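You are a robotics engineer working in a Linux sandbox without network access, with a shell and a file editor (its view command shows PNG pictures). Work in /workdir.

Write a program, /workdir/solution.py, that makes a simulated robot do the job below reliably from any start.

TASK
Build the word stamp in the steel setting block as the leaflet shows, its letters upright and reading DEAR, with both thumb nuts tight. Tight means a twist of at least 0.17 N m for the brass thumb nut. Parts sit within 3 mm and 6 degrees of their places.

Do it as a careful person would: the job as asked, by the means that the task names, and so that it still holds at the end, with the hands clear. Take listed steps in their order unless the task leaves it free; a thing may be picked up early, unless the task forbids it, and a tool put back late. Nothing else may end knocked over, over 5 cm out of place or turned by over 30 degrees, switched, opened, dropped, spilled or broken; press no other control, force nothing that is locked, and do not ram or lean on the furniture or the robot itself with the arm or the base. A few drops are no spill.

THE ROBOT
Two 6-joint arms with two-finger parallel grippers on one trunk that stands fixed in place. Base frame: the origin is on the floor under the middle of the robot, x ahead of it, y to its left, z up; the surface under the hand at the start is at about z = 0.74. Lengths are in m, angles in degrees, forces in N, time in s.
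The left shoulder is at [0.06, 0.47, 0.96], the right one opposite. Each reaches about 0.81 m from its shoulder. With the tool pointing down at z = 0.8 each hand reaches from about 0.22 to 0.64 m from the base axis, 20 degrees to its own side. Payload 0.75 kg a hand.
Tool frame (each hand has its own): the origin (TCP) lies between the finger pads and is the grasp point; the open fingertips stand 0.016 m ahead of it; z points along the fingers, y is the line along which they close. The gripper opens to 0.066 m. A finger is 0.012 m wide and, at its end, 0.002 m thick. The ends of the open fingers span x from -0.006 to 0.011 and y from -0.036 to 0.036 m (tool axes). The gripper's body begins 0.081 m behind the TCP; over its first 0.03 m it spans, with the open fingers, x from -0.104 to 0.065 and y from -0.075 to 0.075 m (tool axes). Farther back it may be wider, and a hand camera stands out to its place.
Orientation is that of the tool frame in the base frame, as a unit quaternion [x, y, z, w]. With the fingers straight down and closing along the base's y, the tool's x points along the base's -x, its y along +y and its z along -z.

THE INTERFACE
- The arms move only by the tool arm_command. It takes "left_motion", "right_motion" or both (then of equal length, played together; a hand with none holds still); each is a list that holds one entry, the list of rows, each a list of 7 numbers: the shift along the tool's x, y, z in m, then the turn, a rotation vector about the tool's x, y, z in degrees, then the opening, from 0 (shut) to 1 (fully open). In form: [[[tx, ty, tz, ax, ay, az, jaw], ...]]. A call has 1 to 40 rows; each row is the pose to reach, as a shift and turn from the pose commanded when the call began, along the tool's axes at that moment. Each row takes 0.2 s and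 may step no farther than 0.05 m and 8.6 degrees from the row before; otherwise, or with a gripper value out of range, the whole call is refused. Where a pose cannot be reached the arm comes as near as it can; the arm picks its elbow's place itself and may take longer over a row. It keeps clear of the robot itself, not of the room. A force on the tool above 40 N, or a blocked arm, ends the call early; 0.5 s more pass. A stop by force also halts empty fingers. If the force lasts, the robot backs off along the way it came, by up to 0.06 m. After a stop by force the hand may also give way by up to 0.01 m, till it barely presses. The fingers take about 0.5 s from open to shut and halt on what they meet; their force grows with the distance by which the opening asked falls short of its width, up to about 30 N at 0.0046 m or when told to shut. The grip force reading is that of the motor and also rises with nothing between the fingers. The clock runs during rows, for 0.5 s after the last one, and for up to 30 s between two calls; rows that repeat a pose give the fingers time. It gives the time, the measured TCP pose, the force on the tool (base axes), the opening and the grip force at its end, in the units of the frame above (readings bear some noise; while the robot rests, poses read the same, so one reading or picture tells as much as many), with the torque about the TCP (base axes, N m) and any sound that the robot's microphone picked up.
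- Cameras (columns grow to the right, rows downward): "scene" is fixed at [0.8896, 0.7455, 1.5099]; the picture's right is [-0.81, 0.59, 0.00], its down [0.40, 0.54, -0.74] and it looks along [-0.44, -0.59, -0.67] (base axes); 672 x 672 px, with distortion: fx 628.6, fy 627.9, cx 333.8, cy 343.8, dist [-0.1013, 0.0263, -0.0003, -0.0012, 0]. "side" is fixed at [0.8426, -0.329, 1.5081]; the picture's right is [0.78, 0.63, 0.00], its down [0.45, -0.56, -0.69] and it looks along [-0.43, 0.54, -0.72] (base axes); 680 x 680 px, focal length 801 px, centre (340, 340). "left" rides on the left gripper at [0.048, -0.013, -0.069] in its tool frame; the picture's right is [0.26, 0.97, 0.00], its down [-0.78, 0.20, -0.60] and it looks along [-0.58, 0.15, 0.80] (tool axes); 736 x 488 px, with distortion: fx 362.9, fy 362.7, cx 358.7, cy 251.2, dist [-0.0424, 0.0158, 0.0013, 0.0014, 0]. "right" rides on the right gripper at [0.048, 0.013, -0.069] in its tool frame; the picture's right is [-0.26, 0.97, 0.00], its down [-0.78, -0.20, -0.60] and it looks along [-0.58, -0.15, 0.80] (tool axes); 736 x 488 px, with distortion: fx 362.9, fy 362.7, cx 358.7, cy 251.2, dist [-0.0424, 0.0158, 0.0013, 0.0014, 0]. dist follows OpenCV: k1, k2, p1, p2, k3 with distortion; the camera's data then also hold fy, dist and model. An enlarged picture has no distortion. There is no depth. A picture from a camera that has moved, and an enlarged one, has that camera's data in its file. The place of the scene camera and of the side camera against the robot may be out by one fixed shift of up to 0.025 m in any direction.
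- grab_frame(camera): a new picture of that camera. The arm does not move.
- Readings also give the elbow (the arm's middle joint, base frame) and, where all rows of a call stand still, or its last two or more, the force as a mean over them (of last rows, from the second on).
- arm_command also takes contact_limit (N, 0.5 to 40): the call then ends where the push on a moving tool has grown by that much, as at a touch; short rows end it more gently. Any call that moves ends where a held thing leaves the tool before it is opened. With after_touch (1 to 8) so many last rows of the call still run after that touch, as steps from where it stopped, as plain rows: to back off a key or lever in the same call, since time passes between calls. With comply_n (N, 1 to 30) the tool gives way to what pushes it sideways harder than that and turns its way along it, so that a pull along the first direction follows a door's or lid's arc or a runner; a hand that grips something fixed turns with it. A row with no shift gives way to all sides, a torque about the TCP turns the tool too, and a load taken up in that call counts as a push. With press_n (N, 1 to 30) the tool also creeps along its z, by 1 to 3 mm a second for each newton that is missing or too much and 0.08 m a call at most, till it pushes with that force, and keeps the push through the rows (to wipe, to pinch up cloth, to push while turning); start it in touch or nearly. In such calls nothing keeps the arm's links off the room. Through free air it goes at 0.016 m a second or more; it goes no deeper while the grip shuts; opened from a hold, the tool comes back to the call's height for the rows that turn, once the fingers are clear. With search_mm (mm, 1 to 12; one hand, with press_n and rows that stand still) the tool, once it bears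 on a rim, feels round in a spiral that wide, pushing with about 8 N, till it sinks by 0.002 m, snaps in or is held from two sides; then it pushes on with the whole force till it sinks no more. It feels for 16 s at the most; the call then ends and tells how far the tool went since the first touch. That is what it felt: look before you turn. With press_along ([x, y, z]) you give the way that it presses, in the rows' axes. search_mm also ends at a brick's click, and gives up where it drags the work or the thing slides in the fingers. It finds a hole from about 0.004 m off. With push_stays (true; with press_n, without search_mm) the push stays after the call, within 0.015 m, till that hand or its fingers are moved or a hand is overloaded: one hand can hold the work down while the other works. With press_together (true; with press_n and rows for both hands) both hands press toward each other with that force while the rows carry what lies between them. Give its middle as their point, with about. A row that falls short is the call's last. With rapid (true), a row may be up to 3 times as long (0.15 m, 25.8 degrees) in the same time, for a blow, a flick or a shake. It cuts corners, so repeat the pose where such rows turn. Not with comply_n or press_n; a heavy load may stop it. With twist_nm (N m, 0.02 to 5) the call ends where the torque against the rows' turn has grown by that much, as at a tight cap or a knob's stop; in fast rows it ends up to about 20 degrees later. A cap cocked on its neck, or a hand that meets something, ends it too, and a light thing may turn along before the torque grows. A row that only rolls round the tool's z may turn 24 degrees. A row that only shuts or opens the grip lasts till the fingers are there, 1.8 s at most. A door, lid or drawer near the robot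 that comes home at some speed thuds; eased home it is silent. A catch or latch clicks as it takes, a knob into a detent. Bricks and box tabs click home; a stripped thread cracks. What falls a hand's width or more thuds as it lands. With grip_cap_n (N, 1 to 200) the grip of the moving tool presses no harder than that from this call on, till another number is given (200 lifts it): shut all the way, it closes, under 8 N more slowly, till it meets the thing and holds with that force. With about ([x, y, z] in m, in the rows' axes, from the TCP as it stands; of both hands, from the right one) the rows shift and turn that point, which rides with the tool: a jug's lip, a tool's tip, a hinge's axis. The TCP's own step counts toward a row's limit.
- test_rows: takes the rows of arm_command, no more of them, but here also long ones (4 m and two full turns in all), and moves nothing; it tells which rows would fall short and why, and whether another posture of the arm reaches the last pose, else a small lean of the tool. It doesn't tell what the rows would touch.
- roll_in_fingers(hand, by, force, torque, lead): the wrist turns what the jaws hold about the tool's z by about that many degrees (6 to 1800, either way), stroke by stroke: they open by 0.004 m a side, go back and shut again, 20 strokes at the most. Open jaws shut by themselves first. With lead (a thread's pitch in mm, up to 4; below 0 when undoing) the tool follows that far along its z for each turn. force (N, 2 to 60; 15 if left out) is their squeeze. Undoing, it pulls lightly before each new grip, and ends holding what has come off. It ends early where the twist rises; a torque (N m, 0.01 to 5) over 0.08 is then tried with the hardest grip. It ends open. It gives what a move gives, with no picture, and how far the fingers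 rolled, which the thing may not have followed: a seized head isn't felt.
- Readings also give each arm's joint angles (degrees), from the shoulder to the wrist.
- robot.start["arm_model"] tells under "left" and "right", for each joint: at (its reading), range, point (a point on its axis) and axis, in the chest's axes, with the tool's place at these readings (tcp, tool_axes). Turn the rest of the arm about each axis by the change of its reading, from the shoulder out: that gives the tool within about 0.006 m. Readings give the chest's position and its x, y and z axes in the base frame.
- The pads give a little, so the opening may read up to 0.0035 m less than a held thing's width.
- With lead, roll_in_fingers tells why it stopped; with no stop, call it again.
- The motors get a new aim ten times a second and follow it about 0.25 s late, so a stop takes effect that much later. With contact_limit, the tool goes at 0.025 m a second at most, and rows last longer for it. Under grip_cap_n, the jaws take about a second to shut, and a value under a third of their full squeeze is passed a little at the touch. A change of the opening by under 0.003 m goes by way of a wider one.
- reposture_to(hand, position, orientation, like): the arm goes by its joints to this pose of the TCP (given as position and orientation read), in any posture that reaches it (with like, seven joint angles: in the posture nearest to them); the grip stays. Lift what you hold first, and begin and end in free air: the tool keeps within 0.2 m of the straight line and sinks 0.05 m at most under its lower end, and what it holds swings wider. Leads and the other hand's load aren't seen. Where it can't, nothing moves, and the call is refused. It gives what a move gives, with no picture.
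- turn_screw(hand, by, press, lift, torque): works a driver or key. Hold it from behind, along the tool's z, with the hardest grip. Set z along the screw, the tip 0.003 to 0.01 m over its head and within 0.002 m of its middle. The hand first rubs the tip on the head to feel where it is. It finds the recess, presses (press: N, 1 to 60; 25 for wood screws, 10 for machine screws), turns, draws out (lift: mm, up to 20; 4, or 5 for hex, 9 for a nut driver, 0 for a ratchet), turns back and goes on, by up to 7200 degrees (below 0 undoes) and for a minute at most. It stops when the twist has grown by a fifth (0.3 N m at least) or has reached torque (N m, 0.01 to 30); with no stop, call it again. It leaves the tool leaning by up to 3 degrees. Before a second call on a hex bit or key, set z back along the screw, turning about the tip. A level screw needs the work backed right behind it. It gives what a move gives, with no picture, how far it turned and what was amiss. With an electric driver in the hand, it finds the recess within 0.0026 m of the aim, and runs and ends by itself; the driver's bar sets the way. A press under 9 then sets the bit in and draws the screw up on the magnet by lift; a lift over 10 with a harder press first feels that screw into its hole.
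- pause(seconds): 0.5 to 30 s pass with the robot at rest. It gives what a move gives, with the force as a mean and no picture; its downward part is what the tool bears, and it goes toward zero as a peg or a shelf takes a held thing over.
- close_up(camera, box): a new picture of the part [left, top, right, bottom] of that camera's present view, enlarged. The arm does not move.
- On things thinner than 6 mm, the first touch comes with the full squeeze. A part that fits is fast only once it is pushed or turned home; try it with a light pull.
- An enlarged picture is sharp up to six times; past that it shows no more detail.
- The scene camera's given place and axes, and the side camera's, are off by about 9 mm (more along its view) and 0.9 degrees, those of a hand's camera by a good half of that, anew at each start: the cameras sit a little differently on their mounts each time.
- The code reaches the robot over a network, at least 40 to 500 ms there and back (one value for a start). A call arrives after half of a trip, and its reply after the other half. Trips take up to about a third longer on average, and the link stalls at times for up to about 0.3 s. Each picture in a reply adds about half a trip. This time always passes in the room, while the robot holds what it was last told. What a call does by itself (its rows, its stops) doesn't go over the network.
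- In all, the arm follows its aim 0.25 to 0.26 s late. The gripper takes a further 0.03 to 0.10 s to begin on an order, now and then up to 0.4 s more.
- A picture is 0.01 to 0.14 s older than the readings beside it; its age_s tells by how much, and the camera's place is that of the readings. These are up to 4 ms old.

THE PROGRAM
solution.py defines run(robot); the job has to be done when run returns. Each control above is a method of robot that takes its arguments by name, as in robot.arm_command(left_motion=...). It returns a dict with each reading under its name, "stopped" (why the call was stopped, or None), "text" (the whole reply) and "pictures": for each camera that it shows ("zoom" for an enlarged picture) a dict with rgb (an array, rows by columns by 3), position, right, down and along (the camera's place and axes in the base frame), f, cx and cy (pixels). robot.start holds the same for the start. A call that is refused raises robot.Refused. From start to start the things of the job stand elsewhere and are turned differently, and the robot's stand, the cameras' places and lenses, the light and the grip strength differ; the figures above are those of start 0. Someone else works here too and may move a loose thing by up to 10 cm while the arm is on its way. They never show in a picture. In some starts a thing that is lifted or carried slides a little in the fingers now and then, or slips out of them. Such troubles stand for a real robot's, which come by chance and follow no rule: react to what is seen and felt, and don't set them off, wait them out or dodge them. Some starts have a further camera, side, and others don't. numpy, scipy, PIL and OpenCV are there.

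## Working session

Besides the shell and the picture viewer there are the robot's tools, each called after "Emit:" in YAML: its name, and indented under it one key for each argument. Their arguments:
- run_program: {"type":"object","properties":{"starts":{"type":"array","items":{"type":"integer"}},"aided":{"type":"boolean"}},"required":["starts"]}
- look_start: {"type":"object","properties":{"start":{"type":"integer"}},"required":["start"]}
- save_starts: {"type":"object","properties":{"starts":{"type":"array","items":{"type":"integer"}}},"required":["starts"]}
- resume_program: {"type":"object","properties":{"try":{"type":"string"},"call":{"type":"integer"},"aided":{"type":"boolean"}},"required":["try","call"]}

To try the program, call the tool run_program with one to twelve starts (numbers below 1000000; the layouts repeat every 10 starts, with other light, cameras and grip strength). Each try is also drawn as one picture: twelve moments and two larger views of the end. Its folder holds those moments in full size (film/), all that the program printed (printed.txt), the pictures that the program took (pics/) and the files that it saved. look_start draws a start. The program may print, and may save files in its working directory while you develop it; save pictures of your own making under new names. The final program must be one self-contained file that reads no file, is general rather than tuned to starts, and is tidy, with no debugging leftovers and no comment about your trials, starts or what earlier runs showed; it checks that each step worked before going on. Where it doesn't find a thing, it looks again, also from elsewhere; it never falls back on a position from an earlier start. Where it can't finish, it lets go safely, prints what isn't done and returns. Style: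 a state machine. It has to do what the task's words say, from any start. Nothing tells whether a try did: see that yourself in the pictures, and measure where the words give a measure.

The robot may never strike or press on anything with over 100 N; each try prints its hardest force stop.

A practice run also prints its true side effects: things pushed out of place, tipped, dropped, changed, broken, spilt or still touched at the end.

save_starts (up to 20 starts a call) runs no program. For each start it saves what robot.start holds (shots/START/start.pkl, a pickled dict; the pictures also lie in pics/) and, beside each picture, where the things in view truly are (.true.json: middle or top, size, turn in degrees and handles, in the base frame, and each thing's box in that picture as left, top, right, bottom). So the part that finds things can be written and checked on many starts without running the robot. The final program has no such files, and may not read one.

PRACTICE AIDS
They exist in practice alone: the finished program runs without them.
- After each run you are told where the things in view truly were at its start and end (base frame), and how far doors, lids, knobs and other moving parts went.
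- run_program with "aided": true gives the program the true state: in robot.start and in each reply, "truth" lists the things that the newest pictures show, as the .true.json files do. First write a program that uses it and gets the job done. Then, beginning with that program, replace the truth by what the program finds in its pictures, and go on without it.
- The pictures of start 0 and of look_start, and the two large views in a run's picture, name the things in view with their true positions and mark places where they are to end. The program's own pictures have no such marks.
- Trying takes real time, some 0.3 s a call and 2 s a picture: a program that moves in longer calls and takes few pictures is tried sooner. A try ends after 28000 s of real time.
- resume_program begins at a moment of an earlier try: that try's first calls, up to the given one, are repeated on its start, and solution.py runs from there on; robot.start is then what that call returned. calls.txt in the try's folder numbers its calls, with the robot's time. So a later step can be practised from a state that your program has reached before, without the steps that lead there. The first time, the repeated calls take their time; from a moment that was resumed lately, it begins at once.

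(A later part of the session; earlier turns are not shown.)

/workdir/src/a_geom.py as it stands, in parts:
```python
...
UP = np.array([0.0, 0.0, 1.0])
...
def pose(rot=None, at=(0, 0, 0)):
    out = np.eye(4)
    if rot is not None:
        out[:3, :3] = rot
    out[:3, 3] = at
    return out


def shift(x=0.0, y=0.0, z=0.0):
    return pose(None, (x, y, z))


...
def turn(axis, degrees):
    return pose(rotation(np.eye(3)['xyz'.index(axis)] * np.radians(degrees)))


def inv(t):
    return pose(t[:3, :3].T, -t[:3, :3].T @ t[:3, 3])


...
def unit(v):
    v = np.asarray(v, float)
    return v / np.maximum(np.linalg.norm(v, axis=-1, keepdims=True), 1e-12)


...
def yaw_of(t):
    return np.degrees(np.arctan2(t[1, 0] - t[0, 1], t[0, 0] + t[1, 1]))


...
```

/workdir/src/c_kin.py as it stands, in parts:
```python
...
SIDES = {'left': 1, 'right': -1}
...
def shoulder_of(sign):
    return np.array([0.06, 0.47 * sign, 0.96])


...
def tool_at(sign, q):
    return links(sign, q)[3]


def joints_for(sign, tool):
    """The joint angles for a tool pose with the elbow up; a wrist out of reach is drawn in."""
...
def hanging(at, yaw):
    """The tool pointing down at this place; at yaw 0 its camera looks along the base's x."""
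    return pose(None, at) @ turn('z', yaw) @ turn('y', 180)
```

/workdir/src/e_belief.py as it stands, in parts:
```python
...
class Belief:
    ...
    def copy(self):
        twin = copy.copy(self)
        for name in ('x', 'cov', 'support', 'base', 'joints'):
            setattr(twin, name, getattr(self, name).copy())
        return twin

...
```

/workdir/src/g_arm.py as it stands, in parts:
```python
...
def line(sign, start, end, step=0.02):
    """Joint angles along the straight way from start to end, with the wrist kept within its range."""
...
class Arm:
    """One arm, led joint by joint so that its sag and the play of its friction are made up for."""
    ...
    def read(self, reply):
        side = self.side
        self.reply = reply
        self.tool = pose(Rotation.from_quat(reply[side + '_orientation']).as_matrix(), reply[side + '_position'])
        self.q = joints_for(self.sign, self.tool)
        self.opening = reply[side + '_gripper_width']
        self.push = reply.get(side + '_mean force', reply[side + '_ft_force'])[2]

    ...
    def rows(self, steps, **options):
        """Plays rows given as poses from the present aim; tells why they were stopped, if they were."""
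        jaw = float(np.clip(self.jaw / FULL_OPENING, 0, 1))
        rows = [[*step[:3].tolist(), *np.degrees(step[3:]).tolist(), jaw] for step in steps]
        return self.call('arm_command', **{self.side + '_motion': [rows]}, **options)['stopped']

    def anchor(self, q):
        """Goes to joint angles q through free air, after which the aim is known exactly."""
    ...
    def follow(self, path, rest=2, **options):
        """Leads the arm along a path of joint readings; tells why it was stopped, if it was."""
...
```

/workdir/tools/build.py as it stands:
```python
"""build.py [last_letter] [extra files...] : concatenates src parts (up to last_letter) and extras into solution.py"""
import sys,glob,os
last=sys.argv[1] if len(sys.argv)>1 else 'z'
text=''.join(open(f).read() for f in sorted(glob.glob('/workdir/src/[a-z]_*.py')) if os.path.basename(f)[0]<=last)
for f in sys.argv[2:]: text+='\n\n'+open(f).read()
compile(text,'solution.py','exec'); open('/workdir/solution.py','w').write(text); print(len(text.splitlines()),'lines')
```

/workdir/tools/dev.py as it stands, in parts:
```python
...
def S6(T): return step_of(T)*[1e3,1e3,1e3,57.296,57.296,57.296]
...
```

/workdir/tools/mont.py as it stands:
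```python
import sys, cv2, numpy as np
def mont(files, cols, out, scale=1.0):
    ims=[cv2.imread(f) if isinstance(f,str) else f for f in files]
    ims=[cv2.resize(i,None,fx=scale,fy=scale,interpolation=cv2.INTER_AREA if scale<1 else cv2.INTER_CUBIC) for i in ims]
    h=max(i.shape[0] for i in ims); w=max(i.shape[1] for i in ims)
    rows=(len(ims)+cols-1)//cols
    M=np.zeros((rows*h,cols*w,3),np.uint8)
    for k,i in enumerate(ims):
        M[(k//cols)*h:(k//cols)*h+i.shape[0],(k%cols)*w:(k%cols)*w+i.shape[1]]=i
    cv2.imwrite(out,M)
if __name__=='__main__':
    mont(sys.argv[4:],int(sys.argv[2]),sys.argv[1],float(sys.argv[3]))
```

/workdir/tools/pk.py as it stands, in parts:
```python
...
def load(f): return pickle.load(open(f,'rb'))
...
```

View /workdir/view/a.png

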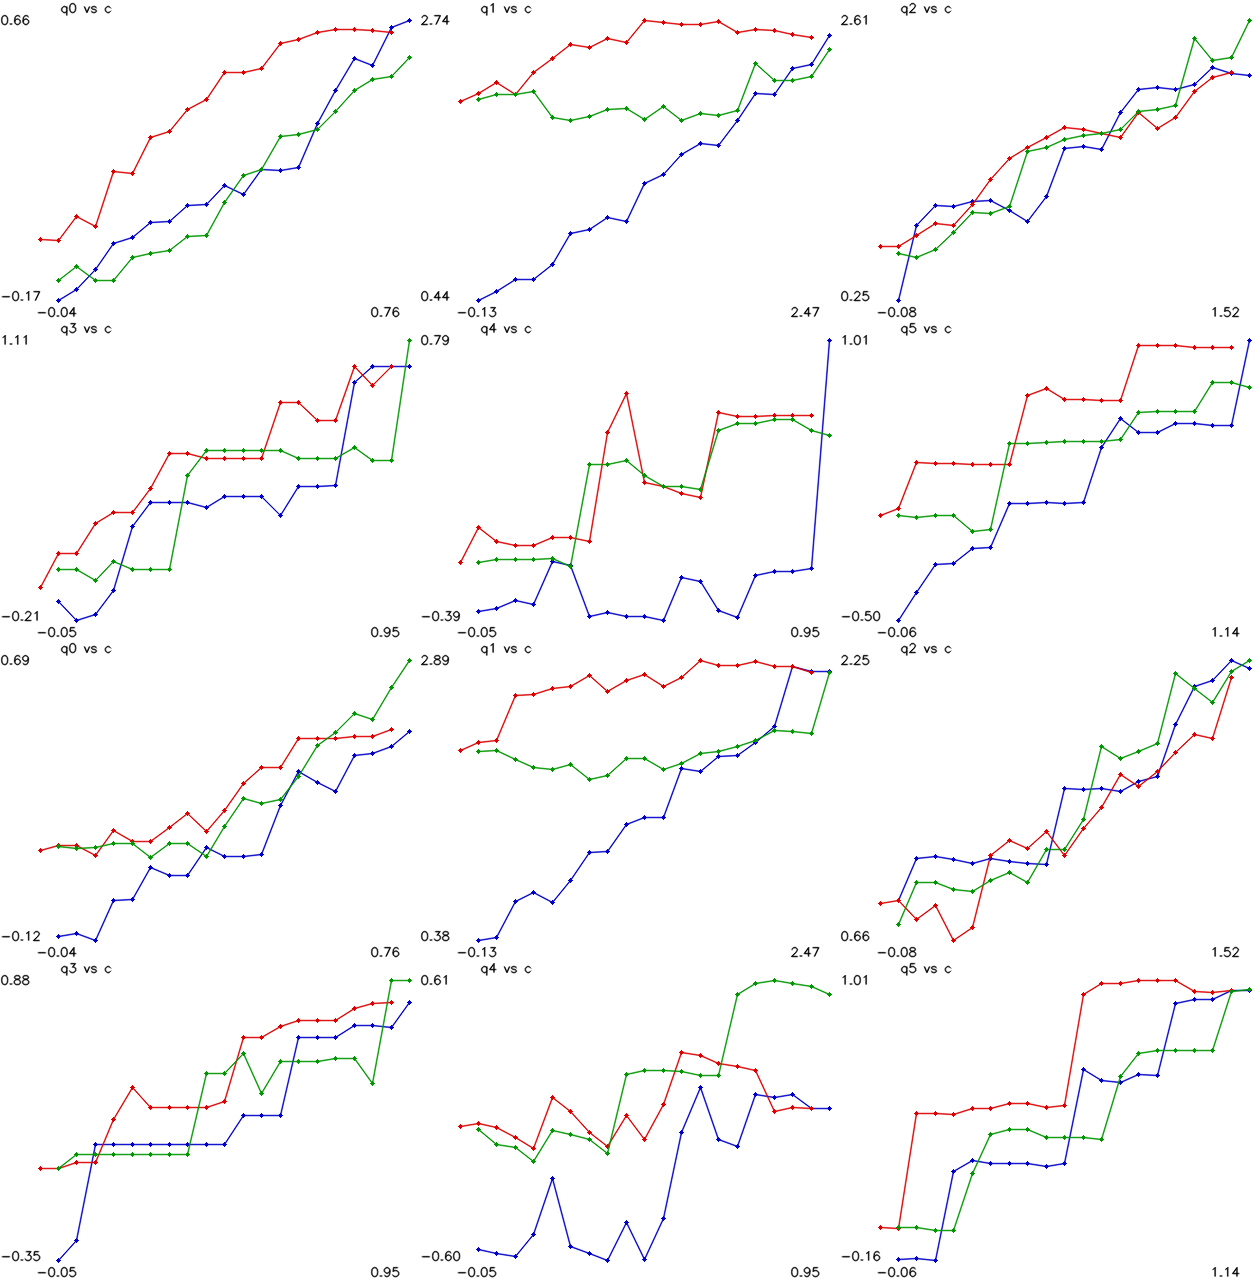

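```bash
cd /workdir; cat > exp/m3b.py <<'E'
exec(open('/workdir/tools/dev.py').read())
L=pickle.load(open('runs/011_start24/log.pkl','rb'))
for js in ((4,5),(0,1)):
  S=[l for l in L if l[1]==js]
  for l in S[:32]:
    e=S6(inv(shift(*l[4][:3,3]))@tool_at(1,l[2])@inv(pose(l[4][:3,:3])))
    print((l[2]-S[0][2])[list(js)],'q',l[3]-S[0][3],'err',e)
E
python exp/m3b.py
```

```text
[0. 0.] q [0. 0. 0. 0. 0. 0.] err [ 3.37 -2.6  12.65 -0.9  -1.12  0.48]
[0.05 0.06] q [-0.01  0.02 -0.03 -0.    0.02  0.15] err [ 3.14 -2.48 12.65 -0.86 -1.09  0.38]
[0.1  0.12] q [-0.01  0.03 -0.08 -0.    0.05  0.3 ] err [ 2.91 -2.37 12.54 -0.83 -1.05  0.28]
[0.15 0.18] q [-0.01  0.01 -0.04 -0.    0.03  0.31] err [ 2.88 -2.25 12.54 -0.79 -1.02  0.34]
[0.2  0.24] q [-0.02  0.09 -0.19  0.03  0.21  0.38] err [ 2.75 -2.23 12.53 -0.82 -1.08  0.3 ]
[0.25 0.3 ] q [-0.02  0.08 -0.16  0.03  0.2   0.39] err [ 2.73 -2.11 12.53 -0.78 -1.04  0.36]
[0.3  0.36] q [-0.03 -0.06  0.3   0.05 -0.02  0.63] err [ 3.4  -2.79 13.63 -0.8  -1.11  0.17]
[0.35 0.42] q [-0.03 -0.06  0.29  0.05 -0.    0.63] err [ 3.27 -2.67 13.52 -0.77 -1.07  0.23]
[0.4  0.48] q [-0.02 -0.08  0.32  0.05 -0.02  0.63] err [ 3.24 -2.56 13.52 -0.74 -1.03  0.29]
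[0.45 0.54] q [-0.03 -0.1   0.34  0.05 -0.02  0.63] err [ 3.11 -2.54 13.42 -0.7  -1.    0.35]
[0.5 0.6] q [-0.02 -0.12  0.38  0.05 -0.04  0.63] err [ 3.09 -2.42 13.41 -0.67 -0.96  0.41]
[0.55 0.66] q [-0.   -0.05  0.26 -0.04  0.14  0.93] err [ 3.06 -2.5  13.51 -0.79 -0.97  0.21]
[0.6  0.72] q [-0.   -0.09  0.32 -0.03  0.13  1.08] err [ 3.03 -2.48 13.41 -0.75 -0.93  0.11]
[0.65 0.78] q [-0.05 -0.13  0.57  0.11  0.    1.01] err [ 3.4  -2.76 14.3  -0.68 -1.05  0.17]
[0.7  0.84] q [-0.05 -0.16  0.63  0.11 -0.03  1.01] err [ 3.37 -2.75 14.3  -0.64 -1.01  0.23]
[0.75 0.9 ] q [-0.02 -0.11  0.54  0.02  0.15  1.06] err [ 3.45 -2.83 14.3  -0.77 -1.02  0.29]
[0.8  0.96] q [-0.02 -0.12  0.53  0.02  0.17  1.06] err [ 3.32 -2.71 14.2  -0.73 -0.98  0.35]
[0.85 1.02] q [-0.03 -0.14  0.55  0.02  0.17  1.05] err [ 3.19 -2.69 14.1  -0.7  -0.95  0.41]
[0.9  1.08] q [-0.03 -0.15  0.54  0.02  0.18  1.05] err [ 3.06 -2.57 13.99 -0.66 -0.91  0.47]
[0.95 1.14] q [-0.04 -0.17  0.27 -0.3   1.15  1.51] err [ 3.63 -4.75 12.29 -1.31 -1.15  0.12]
[0.9  1.08] q [-0.08 -0.18  0.23 -0.27  0.83  1.47] err [ 2.66 -4.17 12.09 -1.07 -0.94  0.06]
[0.85 1.02] q [-0.08 -0.18  0.23 -0.27  0.83  1.47] err [ 2.79 -4.29 12.1  -1.11 -0.98  0.  ]
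[0.8  0.96] q [-0.08 -0.18  0.23 -0.27  0.83  1.47] err [ 2.92 -4.41 12.1  -1.14 -1.01 -0.06]
[0.75 0.9 ] q [-0.06 -0.18  0.24 -0.27  0.83  1.48] err [ 3.15 -4.43 12.1  -1.18 -1.05 -0.12]
[0.7  0.84] q [-0.06 -0.18  0.24 -0.27  0.83  1.48] err [ 3.27 -4.55 12.1  -1.21 -1.09 -0.18]
[0.65 0.78] q [-0.06 -0.18  0.22 -0.27  0.84  1.48] err [ 3.4  -4.66 12.   -1.24 -1.12 -0.24]
[0.6  0.72] q [-0.04 -0.16  0.2  -0.24  0.48  1.18] err [ 2.73 -3.68 12.11 -1.01 -0.92  0.01]
[0.55 0.66] q [-0.04 -0.16  0.19 -0.24  0.5   1.18] err [ 2.86 -3.8  12.01 -1.04 -0.95 -0.05]
[0.5 0.6] q [-0.04 -0.15  0.15 -0.24  0.53  1.19] err [ 2.99 -3.82 11.91 -1.08 -0.99 -0.11]
[0.45 0.54] q [-0.04 -0.16  0.14 -0.24  0.55  1.19] err [ 3.11 -3.94 11.82 -1.11 -1.03 -0.17]
[0.4  0.48] q [ 0.01 -0.13 -0.13 -0.32  0.92  1.25] err [ 3.44 -4.06 10.72 -1.3  -1.11 -0.23]
[0.35 0.42] q [-0.01 -0.2  -0.03 -0.24  0.76  1.21] err [ 3.47 -3.97 10.52 -1.18 -1.1  -0.29]
[0. 0.] q [0. 0. 0. 0. 0. 0.] err [ 0.62 -2.8   7.31 -0.55 -0.57 -0.14]
[0.04 0.13] q [ 0.03  0.07  0.17 -0.   -0.23  0.03] err [ 0.45 -2.77  7.57 -0.46 -0.48 -0.18]
[0.08 0.26] q [ 0.09  0.17  0.2  -0.04 -0.    0.1 ] err [ 1.17 -3.34  7.43 -0.65 -0.62 -0.22]
[0.12 0.39] q [ 0.17  0.17  0.23 -0.04 -0.04  0.17] err [ 1.29 -3.01  6.38 -0.56 -0.53 -0.26]
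[0.16 0.52] q [ 0.19  0.29  0.1  -0.01  0.08  0.19] err [ 1.11 -2.98  5.64 -0.53 -0.53 -0.3 ]
[0.2  0.65] q [ 0.23  0.55  0.14 -0.02  0.26  0.04] err [ 1.82 -3.64  7.   -0.77 -0.77 -0.14]
[0.24 0.78] q [ 0.23  0.58  0.07 -0.02  0.29  0.04] err [ 1.34 -3.71  5.76 -0.68 -0.68 -0.18]
[0.28 0.91] q [ 0.28  0.68 -0.11 -0.05  0.26  0.09] err [ 0.65 -3.07  4.52 -0.53 -0.48 -0.22]
[0.32 1.04] q [ 0.28  0.65  0.01 -0.07  0.07  0.1 ] err [ 0.06 -3.12  3.58 -0.39 -0.29 -0.26]
[0.36 1.17] q [ 0.34  0.96 -0.12 -0.02  0.1  -0.01] err [ 0.17 -2.78  4.64 -0.42 -0.39 -0.14]
[0.4 1.3] q [ 0.31  1.04  0.07  0.   -0.05 -0.04] err [-0.02 -3.33  5.1  -0.38 -0.4  -0.18]
[0.44 1.43] q [ 0.38  1.2   0.1   0.03 -0.13 -0.13] err [ 0.18 -2.98  5.56 -0.35 -0.4  -0.07]
[0.48 1.56] q [ 0.38  1.29 -0.03  0.06  0.02 -0.14] err [-0.12 -3.13  4.52 -0.32 -0.41 -0.11]
[0.52 1.69] q [ 0.39  1.27  0.12  0.06 -0.11 -0.13] err [-0.32 -3.38  3.88 -0.23 -0.31 -0.15]
[0.56 1.82] q [ 0.52  1.48  0.06 -0.   -0.01  0.01] err [ 0.28 -3.02  4.35 -0.36 -0.36 -0.19]
[0.6  1.95] q [ 0.62  1.7   0.06 -0.06  0.01  0.02] err [ 0.68 -2.97  5.21 -0.48 -0.4  -0.13]
[0.64 2.08] q [ 0.71  1.69  0.13 -0.06 -0.04  0.11] err [ 0.97 -2.51  4.17 -0.39 -0.31 -0.17]
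[0.68 2.21] q [ 0.69  1.91  0.17 -0.01 -0.08  0.08] err [ 0.86 -2.94  5.24 -0.42 -0.41 -0.21]
[0.72 2.34] q [ 0.8   1.94  0.18 -0.01 -0.11  0.19] err [ 1.15 -2.28  4.3  -0.33 -0.31 -0.25]
[0.76 2.47] q [ 0.82  2.18  0.05 -0.07  0.03  0.07] err [ 0.94 -2.61  4.66 -0.46 -0.36 -0.13]
[0.72 2.34] q [ 0.79  2.17  0.21 -0.02  0.1   0.12] err [ 1.95 -3.28  6.6  -0.66 -0.65 -0.19]
[0.68 2.21] q [ 0.8   2.18  0.18 -0.02  0.12  0.13] err [ 2.36 -3.04  7.84 -0.75 -0.75 -0.15]
[0.64 2.08] q [ 0.8   2.22  0.11 -0.02  0.15  0.13] err [ 2.67 -2.81  9.07 -0.84 -0.84 -0.11]
[0.6  1.95] q [ 0.8   2.23  0.12 -0.02  0.13  0.13] err [ 3.08 -2.67 10.41 -0.93 -0.94 -0.07]
[0.56 1.82] q [ 0.79  2.2   0.14 -0.02  0.13  0.12] err [ 3.48 -2.62 11.55 -1.02 -1.03 -0.03]
[0.52 1.69] q [ 0.77  2.3  -0.07 -0.1   0.39  0.18] err [ 3.58 -2.88 12.58 -1.26 -1.17 -0.05]
[0.48 1.56] q [ 0.75  2.27 -0.04 -0.04  0.14  0.15] err [ 3.48 -2.13 13.72 -1.14 -1.12 -0.01]
[0.44 1.43] q [ 0.68  2.27 -0.05 -0.04  0.14  0.08] err [ 3.38 -2.48 14.96 -1.23 -1.22  0.03]
[0.4 1.3] q [ 0.67  2.29 -0.12 -0.02  0.3   0.06] err [ 3.98 -2.53 16.   -1.37 -1.41  0.07]
[0.36 1.17] q [ 0.67  2.31 -0.21 -0.02  0.38  0.06] err [ 4.27 -2.28 16.94 -1.46 -1.51  0.11]
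[0.32 1.04] q [ 0.59  2.12  0.07 -0.05  0.17 -0.01] err [ 4.26 -2.92 17.88 -1.49 -1.5   0.15]
[0.28 0.91] q [ 0.56  2.15  0.03  0.04  0.04 -0.06] err [ 4.25 -2.37 19.22 -1.42 -1.56  0.19]
```

```bash
cd /workdir
cat > exp/m4.py <<'E'
import pickle
def run(robot):
    A={s:Arm(robot,s) for s in SIDES}; L,R=A['left'],A['right']; log=[]
    R.anchor(joints_for(-1,hanging((.28,-.34,1.07),15)))
    L.anchor(joints_for(1,hanging((.33,.12,1.07),0)))
    L.anchor(joints_for(1,hanging((.40,.10,.93),0)))
    def play(offsets,rest=1):
        T=tool_at(1,L.aim); L.rows([np.r_[T[:3,:3].T@np.array(o,float),0,0,0] for o in offsets+[offsets[-1]]*rest]); L.aim=joints_for(1,shift(*offsets[-1])@T)
    rng=np.random.default_rng(0)
    for k in range(6):
        G0=hanging((rng.uniform(.43,.48),rng.uniform(.07,.17),.87),rng.choice([-90,80]))
        for c in ('plain','again','dither'):
            L.follow(line(1,L.q,joints_for(1,hanging((.38+rng.uniform(-.03,.03),.1+rng.uniform(-.08,.08),.92),yaw_of(G0@turn('y',180))))))
            G=G0.copy(); L.follow(line(1,L.q,joints_for(1,shift(z=.02)@G))+[joints_for(1,G)],rest=3); E=[]
            out=unit(G[:3,3]-shoulder_of(1))*[1,1,0]; side=np.cross(UP,out)
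            for i in range(5):
                e=(G-L.tool)[:3,3]; E.append(-e*1e3)
                if i==4: break
                if c=='plain': play([e*[1,1,0]+[0,0,min(e[2],0)]])
                if c=='again':
                    back=UP*.024+side*.005-out*.006; play([e+back*.7,e+back,e+back,e+back*.6,e+back*.3,e+back*.12,e],2)
                if c=='dither':
                    e=e*[1,1,0]+[0,0,min(e[2],0)]; play([e+(side*np.cos(a)+out*np.sin(a))*r+UP*.002*(r>0) for a,r in zip(np.arange(7)*2.1,(.004,.0035,.003,.0025,.002,.0015,0))],2)
            for i in range(4):
                G=shift(z=-.0025)@G; play([UP*-.0025]); E.append((L.tool-G)[:3,3]*1e3)
            log.append((c,np.array(E)@np.array([unit(out),unit(side),UP]).T))
    pickle.dump(log,open('log.pkl','wb'))
E
python tools/build.py g exp/m4.py
cat > exp/m4a.py <<'E'
import pickle,sys,numpy as np
np.set_printoptions(precision=2,suppress=True,linewidth=170)
L=[l for f in sys.argv[1:] for l in pickle.load(open(f,'rb'))]
for c in dict.fromkeys(l[0] for l in L):
    E=np.array([l[1] for l in L if l[0]==c]); print(c,'rms out/side/z by step'); print(np.sqrt((E**2).mean(0)).T); print('  descent drift',np.sqrt(((E[:,5:]-E[:,4:5])**2).mean(0)).T.round(2).tolist(),(E[:,-1]-E[:,4]).mean(0))
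E
```

```text
977 lines
```

Emit:
run_program:
  starts: [24,29]

```text
start 24: the program ran to its end; ended at 337 s after 183 calls; force stops 0; side effects: none; picture: runs/012_start24/film.png
truly, at the start (base frame, m): steel setting block middle [0.497, 0.081, 0.748], turned -88.0 degrees; letter frame middle [0.393, 0.024, 0.765], turned -94.0 degrees; letter block middle [0.516, -0.073, 0.756], turned 40.0 degrees; letter block middle [0.369, 0.183, 0.756], turned 25.0 degrees; letter block middle [0.292, 0.137, 0.756], turned -59.0 degrees; letter block middle [0.374, 0.137, 0.756], turned 114.0 degrees; red stamp handle middle [0.312, 0.034, 0.768], turned 63.0 degrees; brass thumb nut middle [0.327, -0.171, 0.747], turned 82.0 degrees; brass thumb nut middle [0.459, -0.1, 0.747], turned 84.0 degrees; white end cap middle [0.315, -0.215, 0.75], turned 90.0 degrees; teal cipher disc middle [0.39, -0.205, 0.746], turned 12.0 degrees; steel knurled nut middle [0.312, -0.29, 0.747], turned 90.0 degrees; yellow cipher disc middle [0.47, -0.205, 0.746], turned 137.0 degrees; red cipher disc middle [0.39, -0.285, 0.746], turned -176.0 degrees; used-up tape core middle [0.545, 0.22, 0.749], turned 90.0 degrees; purple cipher disc middle [0.47, -0.285, 0.746], turned -82.0 degrees
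truly, at the end (base frame, m): steel setting block middle [0.497, 0.081, 0.748], turned -88.0 degrees; letter frame middle [0.393, 0.024, 0.765], turned -94.0 degrees; letter block middle [0.516, -0.073, 0.756], turned 40.0 degrees; letter block middle [0.369, 0.183, 0.756], turned 25.0 degrees; letter block middle [0.292, 0.137, 0.756], turned -59.0 degrees; letter block middle [0.374, 0.137, 0.756], turned 114.0 degrees; red stamp handle middle [0.312, 0.034, 0.768], turned 63.0 degrees; brass thumb nut middle [0.327, -0.171, 0.747], turned 82.0 degrees; brass thumb nut middle [0.459, -0.1, 0.747], turned 84.0 degrees; used-up tape core middle [0.545, 0.22, 0.749], turned 90.0 degrees; tape spool middle [0.617, 0.061, 0.784], turned 160.0 degrees; tape roll middle [0.621, 0.06, 0.783], turned 160.0 degrees; tape dispenser middle [0.618, 0.061, 0.768], turned 160.0 degrees; black pen middle [0.632, 0.146, 0.745], turned 22.0 degrees; colored pencil middle [0.621, -0.023, 0.827], turned 89.0 degrees; colored pencil middle [0.621, -0.031, 0.826], turned 90.0 degrees
truly, parts that move: ink pad lid turns from 0 (shut) to 178 (open) degrees: 178 at the start, 178 to 178 on the way, 178 at the end

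start 29: the program ran to its end; ended at 320 s after 183 calls; force stops 0; side effects: none; picture: runs/012_start29/film.png
truly, at the start (base frame, m): steel setting block middle [0.455, 0.17, 0.748], turned -90.0 degrees; letter frame middle [0.369, 0.102, 0.765], turned -89.0 degrees; letter block middle [0.516, 0.213, 0.756], turned -138.0 degrees; letter block middle [0.376, 0.332, 0.756], turned 151.0 degrees; letter block middle [0.418, 0.019, 0.756], turned -170.0 degrees; letter block middle [0.492, 0.293, 0.756], turned 28.0 degrees; red stamp handle middle [0.307, 0.214, 0.768], turned -98.0 degrees; brass thumb nut middle [0.383, -0.03, 0.747], turned 19.0 degrees; brass thumb nut middle [0.489, 0.012, 0.747], turned -103.0 degrees; white end cap middle [0.315, -0.115, 0.75], turned 90.0 degrees; teal cipher disc middle [0.39, -0.105, 0.746], turned 12.0 degrees; used-up tape core middle [0.545, 0.32, 0.749], turned 90.0 degrees; yellow cipher disc middle [0.47, -0.105, 0.746], turned 137.0 degrees; steel knurled nut middle [0.312, -0.19, 0.747], turned 90.0 degrees; red cipher disc middle [0.39, -0.185, 0.746], turned -176.0 degrees; ink pad lid middle [0.571, 0.41, 0.743], turned to 178.0 degrees (shut 0.0, open 178.0)
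truly, at the end (base frame, m): steel setting block middle [0.455, 0.17, 0.748], turned -90.0 degrees; letter frame middle [0.369, 0.102, 0.765], turned -89.0 degrees; letter block middle [0.516, 0.213, 0.756], turned -138.0 degrees; letter block middle [0.376, 0.332, 0.756], turned 151.0 degrees; letter block middle [0.418, 0.019, 0.756], turned -170.0 degrees; letter block middle [0.492, 0.293, 0.756], turned 28.0 degrees; red stamp handle middle [0.307, 0.214, 0.768], turned -98.0 degrees; brass thumb nut middle [0.383, -0.03, 0.747], turned 19.0 degrees; brass thumb nut middle [0.489, 0.012, 0.747], turned -103.0 degrees; colored pencil middle [0.621, 0.077, 0.827], turned 89.0 degrees; colored pencil middle [0.621, 0.069, 0.826], turned 90.0 degrees; pencil middle [0.621, 0.06, 0.827], turned 91.0 degrees; tape spool middle [0.617, 0.161, 0.784], turned 160.0 degrees; tape roll middle [0.621, 0.16, 0.783], turned 160.0 degrees; tape dispenser middle [0.618, 0.161, 0.768], turned 160.0 degrees; pencil pot middle [0.639, 0.069, 0.788], turned 90.0 degrees
truly, parts that move: ink pad lid turns from 0 (shut) to 178 (open) degrees: 178 at the start, 178 to 178 on the way, 178 at the end
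```

```bash
cd /workdir; python exp/m4a.py runs/012_*/log.pkl
```

```text
plain rms out/side/z by step
[[1.56 1.14 0.87 0.73 0.76 0.68 0.94 1.68 2.18]
 [1.1  1.08 0.56 0.49 0.48 0.55 0.62 0.51 0.56]
 [2.87 3.35 3.88 4.16 4.41 3.08 2.44 1.55 1.57]]
  descent drift [[0.3, 0.8, 1.57, 2.23], [0.3, 0.33, 0.27, 0.43], [1.85, 2.33, 3.5, 3.67]] [ 2.13 -0.21  3.47]
again rms out/side/z by step
[[1.21 2.41 1.18 1.31 0.94 1.56 2.33 2.77 3.08]
 [1.42 1.75 1.   0.86 0.58 0.6  0.64 0.83 0.79]
 [1.46 2.65 2.35 1.73 1.59 2.05 2.51 3.01 3.23]]
  descent drift [[0.87, 1.72, 2.21, 2.49], [0.25, 0.33, 0.53, 0.55], [1.13, 1.68, 2.09, 2.53]] [ 2.37 -0.32  2.17]
dither rms out/side/z by step
[[0.99 2.06 0.73 0.91 1.27 1.43 1.73 1.77 1.82]
 [1.8  1.31 0.91 0.67 0.49 0.5  0.52 0.49 0.47]
 [1.62 4.73 4.45 5.18 6.4  4.33 2.94 2.11 1.76]]
  descent drift [[0.9, 1.7, 1.97, 2.04], [0.14, 0.16, 0.13, 0.14], [2.28, 4.09, 4.96, 5.36]] [ 1.81 -0.07  5.14]
```

```bash
cd /workdir && ls -la . src tools exp && wc -l src/*.py
```

```text
.:
total 92
drwxr-xr-x 10 agent agent  4096 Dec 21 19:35 .
drwxr-xr-x 22 root  root   4096 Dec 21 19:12 ..
drwxr-xr-x  2 agent agent  4096 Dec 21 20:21 exp
drwxr-xr-x  2 agent agent  4096 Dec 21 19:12 pics
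drwxr-xr-x 24 agent agent  4096 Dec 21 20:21 runs
drwxr-xr-x 22 agent agent  4096 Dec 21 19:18 shots
-rw-r--r--  1 agent agent 45845 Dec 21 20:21 solution.py
drwxr-xr-x  2 agent agent  4096 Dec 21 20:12 src
drwxr-xr-x  3 agent agent  4096 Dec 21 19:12 start0
drwxr-xr-x  2 agent agent  4096 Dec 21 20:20 tools
drwxr-xr-x  2 agent agent  4096 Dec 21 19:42 view

exp:
total 112
drwxr-xr-x  2 agent agent 4096 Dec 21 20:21 .
drwxr-xr-x 10 agent agent 4096 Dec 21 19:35 ..
-rw-r--r--  1 agent agent 3303 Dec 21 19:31 base.py
-rw-r--r--  1 agent agent 2873 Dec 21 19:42 dims.py
-rw-r--r--  1 agent agent 1831 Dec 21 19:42 err.py
-rw-r--r--  1 agent agent 1944 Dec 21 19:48 err2.py
-rw-r--r--  1 agent agent 1872 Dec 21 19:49 err3.py
-rw-r--r--  1 agent agent 2183 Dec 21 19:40 fing.py
-rw-r--r--  1 agent agent  911 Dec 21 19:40 fing2.py
-rw-r--r--  1 agent agent 2809 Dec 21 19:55 glyph.py
-rw-r--r--  1 agent agent 2482 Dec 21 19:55 glyph2.py
-rw-r--r--  1 agent agent  930 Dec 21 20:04 leaf.py
-rw-r--r--  1 agent agent 2259 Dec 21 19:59 m1.py
-rw-r--r--  1 agent agent  495 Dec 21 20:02 m1a.py
-rw-r--r--  1 agent agent  535 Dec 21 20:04 m1b.py
-rw-r--r--  1 agent agent 1785 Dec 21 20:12 m2.py
-rw-r--r--  1 agent agent  917 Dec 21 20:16 m3.py
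-rw-r--r--  1 agent agent  386 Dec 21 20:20 m3a.py
-rw-r--r--  1 agent agent  305 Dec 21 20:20 m3b.py
-rw-r--r--  1 agent agent 1750 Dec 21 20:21 m4.py
-rw-r--r--  1 agent agent  421 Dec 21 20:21 m4a.py
-rw-r--r--  1 agent agent  756 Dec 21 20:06 t_find.py
-rw-r--r--  1 agent agent 7064 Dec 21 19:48 tt12.pkl
-rw-r--r--  1 agent agent 7064 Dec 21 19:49 tt2.pkl
-rw-r--r--  1 agent agent 7064 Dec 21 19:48 tt22.pkl

src:
total 64
drwxr-xr-x  2 agent agent  4096 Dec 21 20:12 .
drwxr-xr-x 10 agent agent  4096 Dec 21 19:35 ..
-rw-r--r--  1 agent agent  6254 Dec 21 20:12 a_geom.py
-rw-r--r--  1 agent agent 11685 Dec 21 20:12 b_vision.py
-rw-r--r--  1 agent agent  2471 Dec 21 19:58 c_kin.py
-rw-r--r--  1 agent agent  6699 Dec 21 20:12 d_parts.py
-rw-r--r--  1 agent agent  5725 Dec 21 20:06 e_belief.py
-rw-r--r--  1 agent agent  6182 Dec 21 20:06 f_eyes.py
-rw-r--r--  1 agent agent  5077 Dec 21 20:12 g_arm.py

tools:
total 28
drwxr-xr-x  2 agent agent 4096 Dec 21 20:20 .
drwxr-xr-x 10 agent agent 4096 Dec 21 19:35 ..
-rw-r--r--  1 agent agent  469 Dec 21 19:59 build.py
-rw-r--r--  1 agent agent 2733 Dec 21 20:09 dev.py
-rw-r--r--  1 agent agent  630 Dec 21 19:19 mont.py
-rw-r--r--  1 agent agent  284 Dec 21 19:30 pk.py
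-rw-r--r--  1 agent agent  832 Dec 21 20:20 plot.py
  177 src/a_geom.py
  225 src/b_vision.py
   51 src/c_kin.py
  137 src/d_parts.py
  128 src/e_belief.py
  122 src/f_eyes.py
  108 src/g_arm.py
  948 total
```

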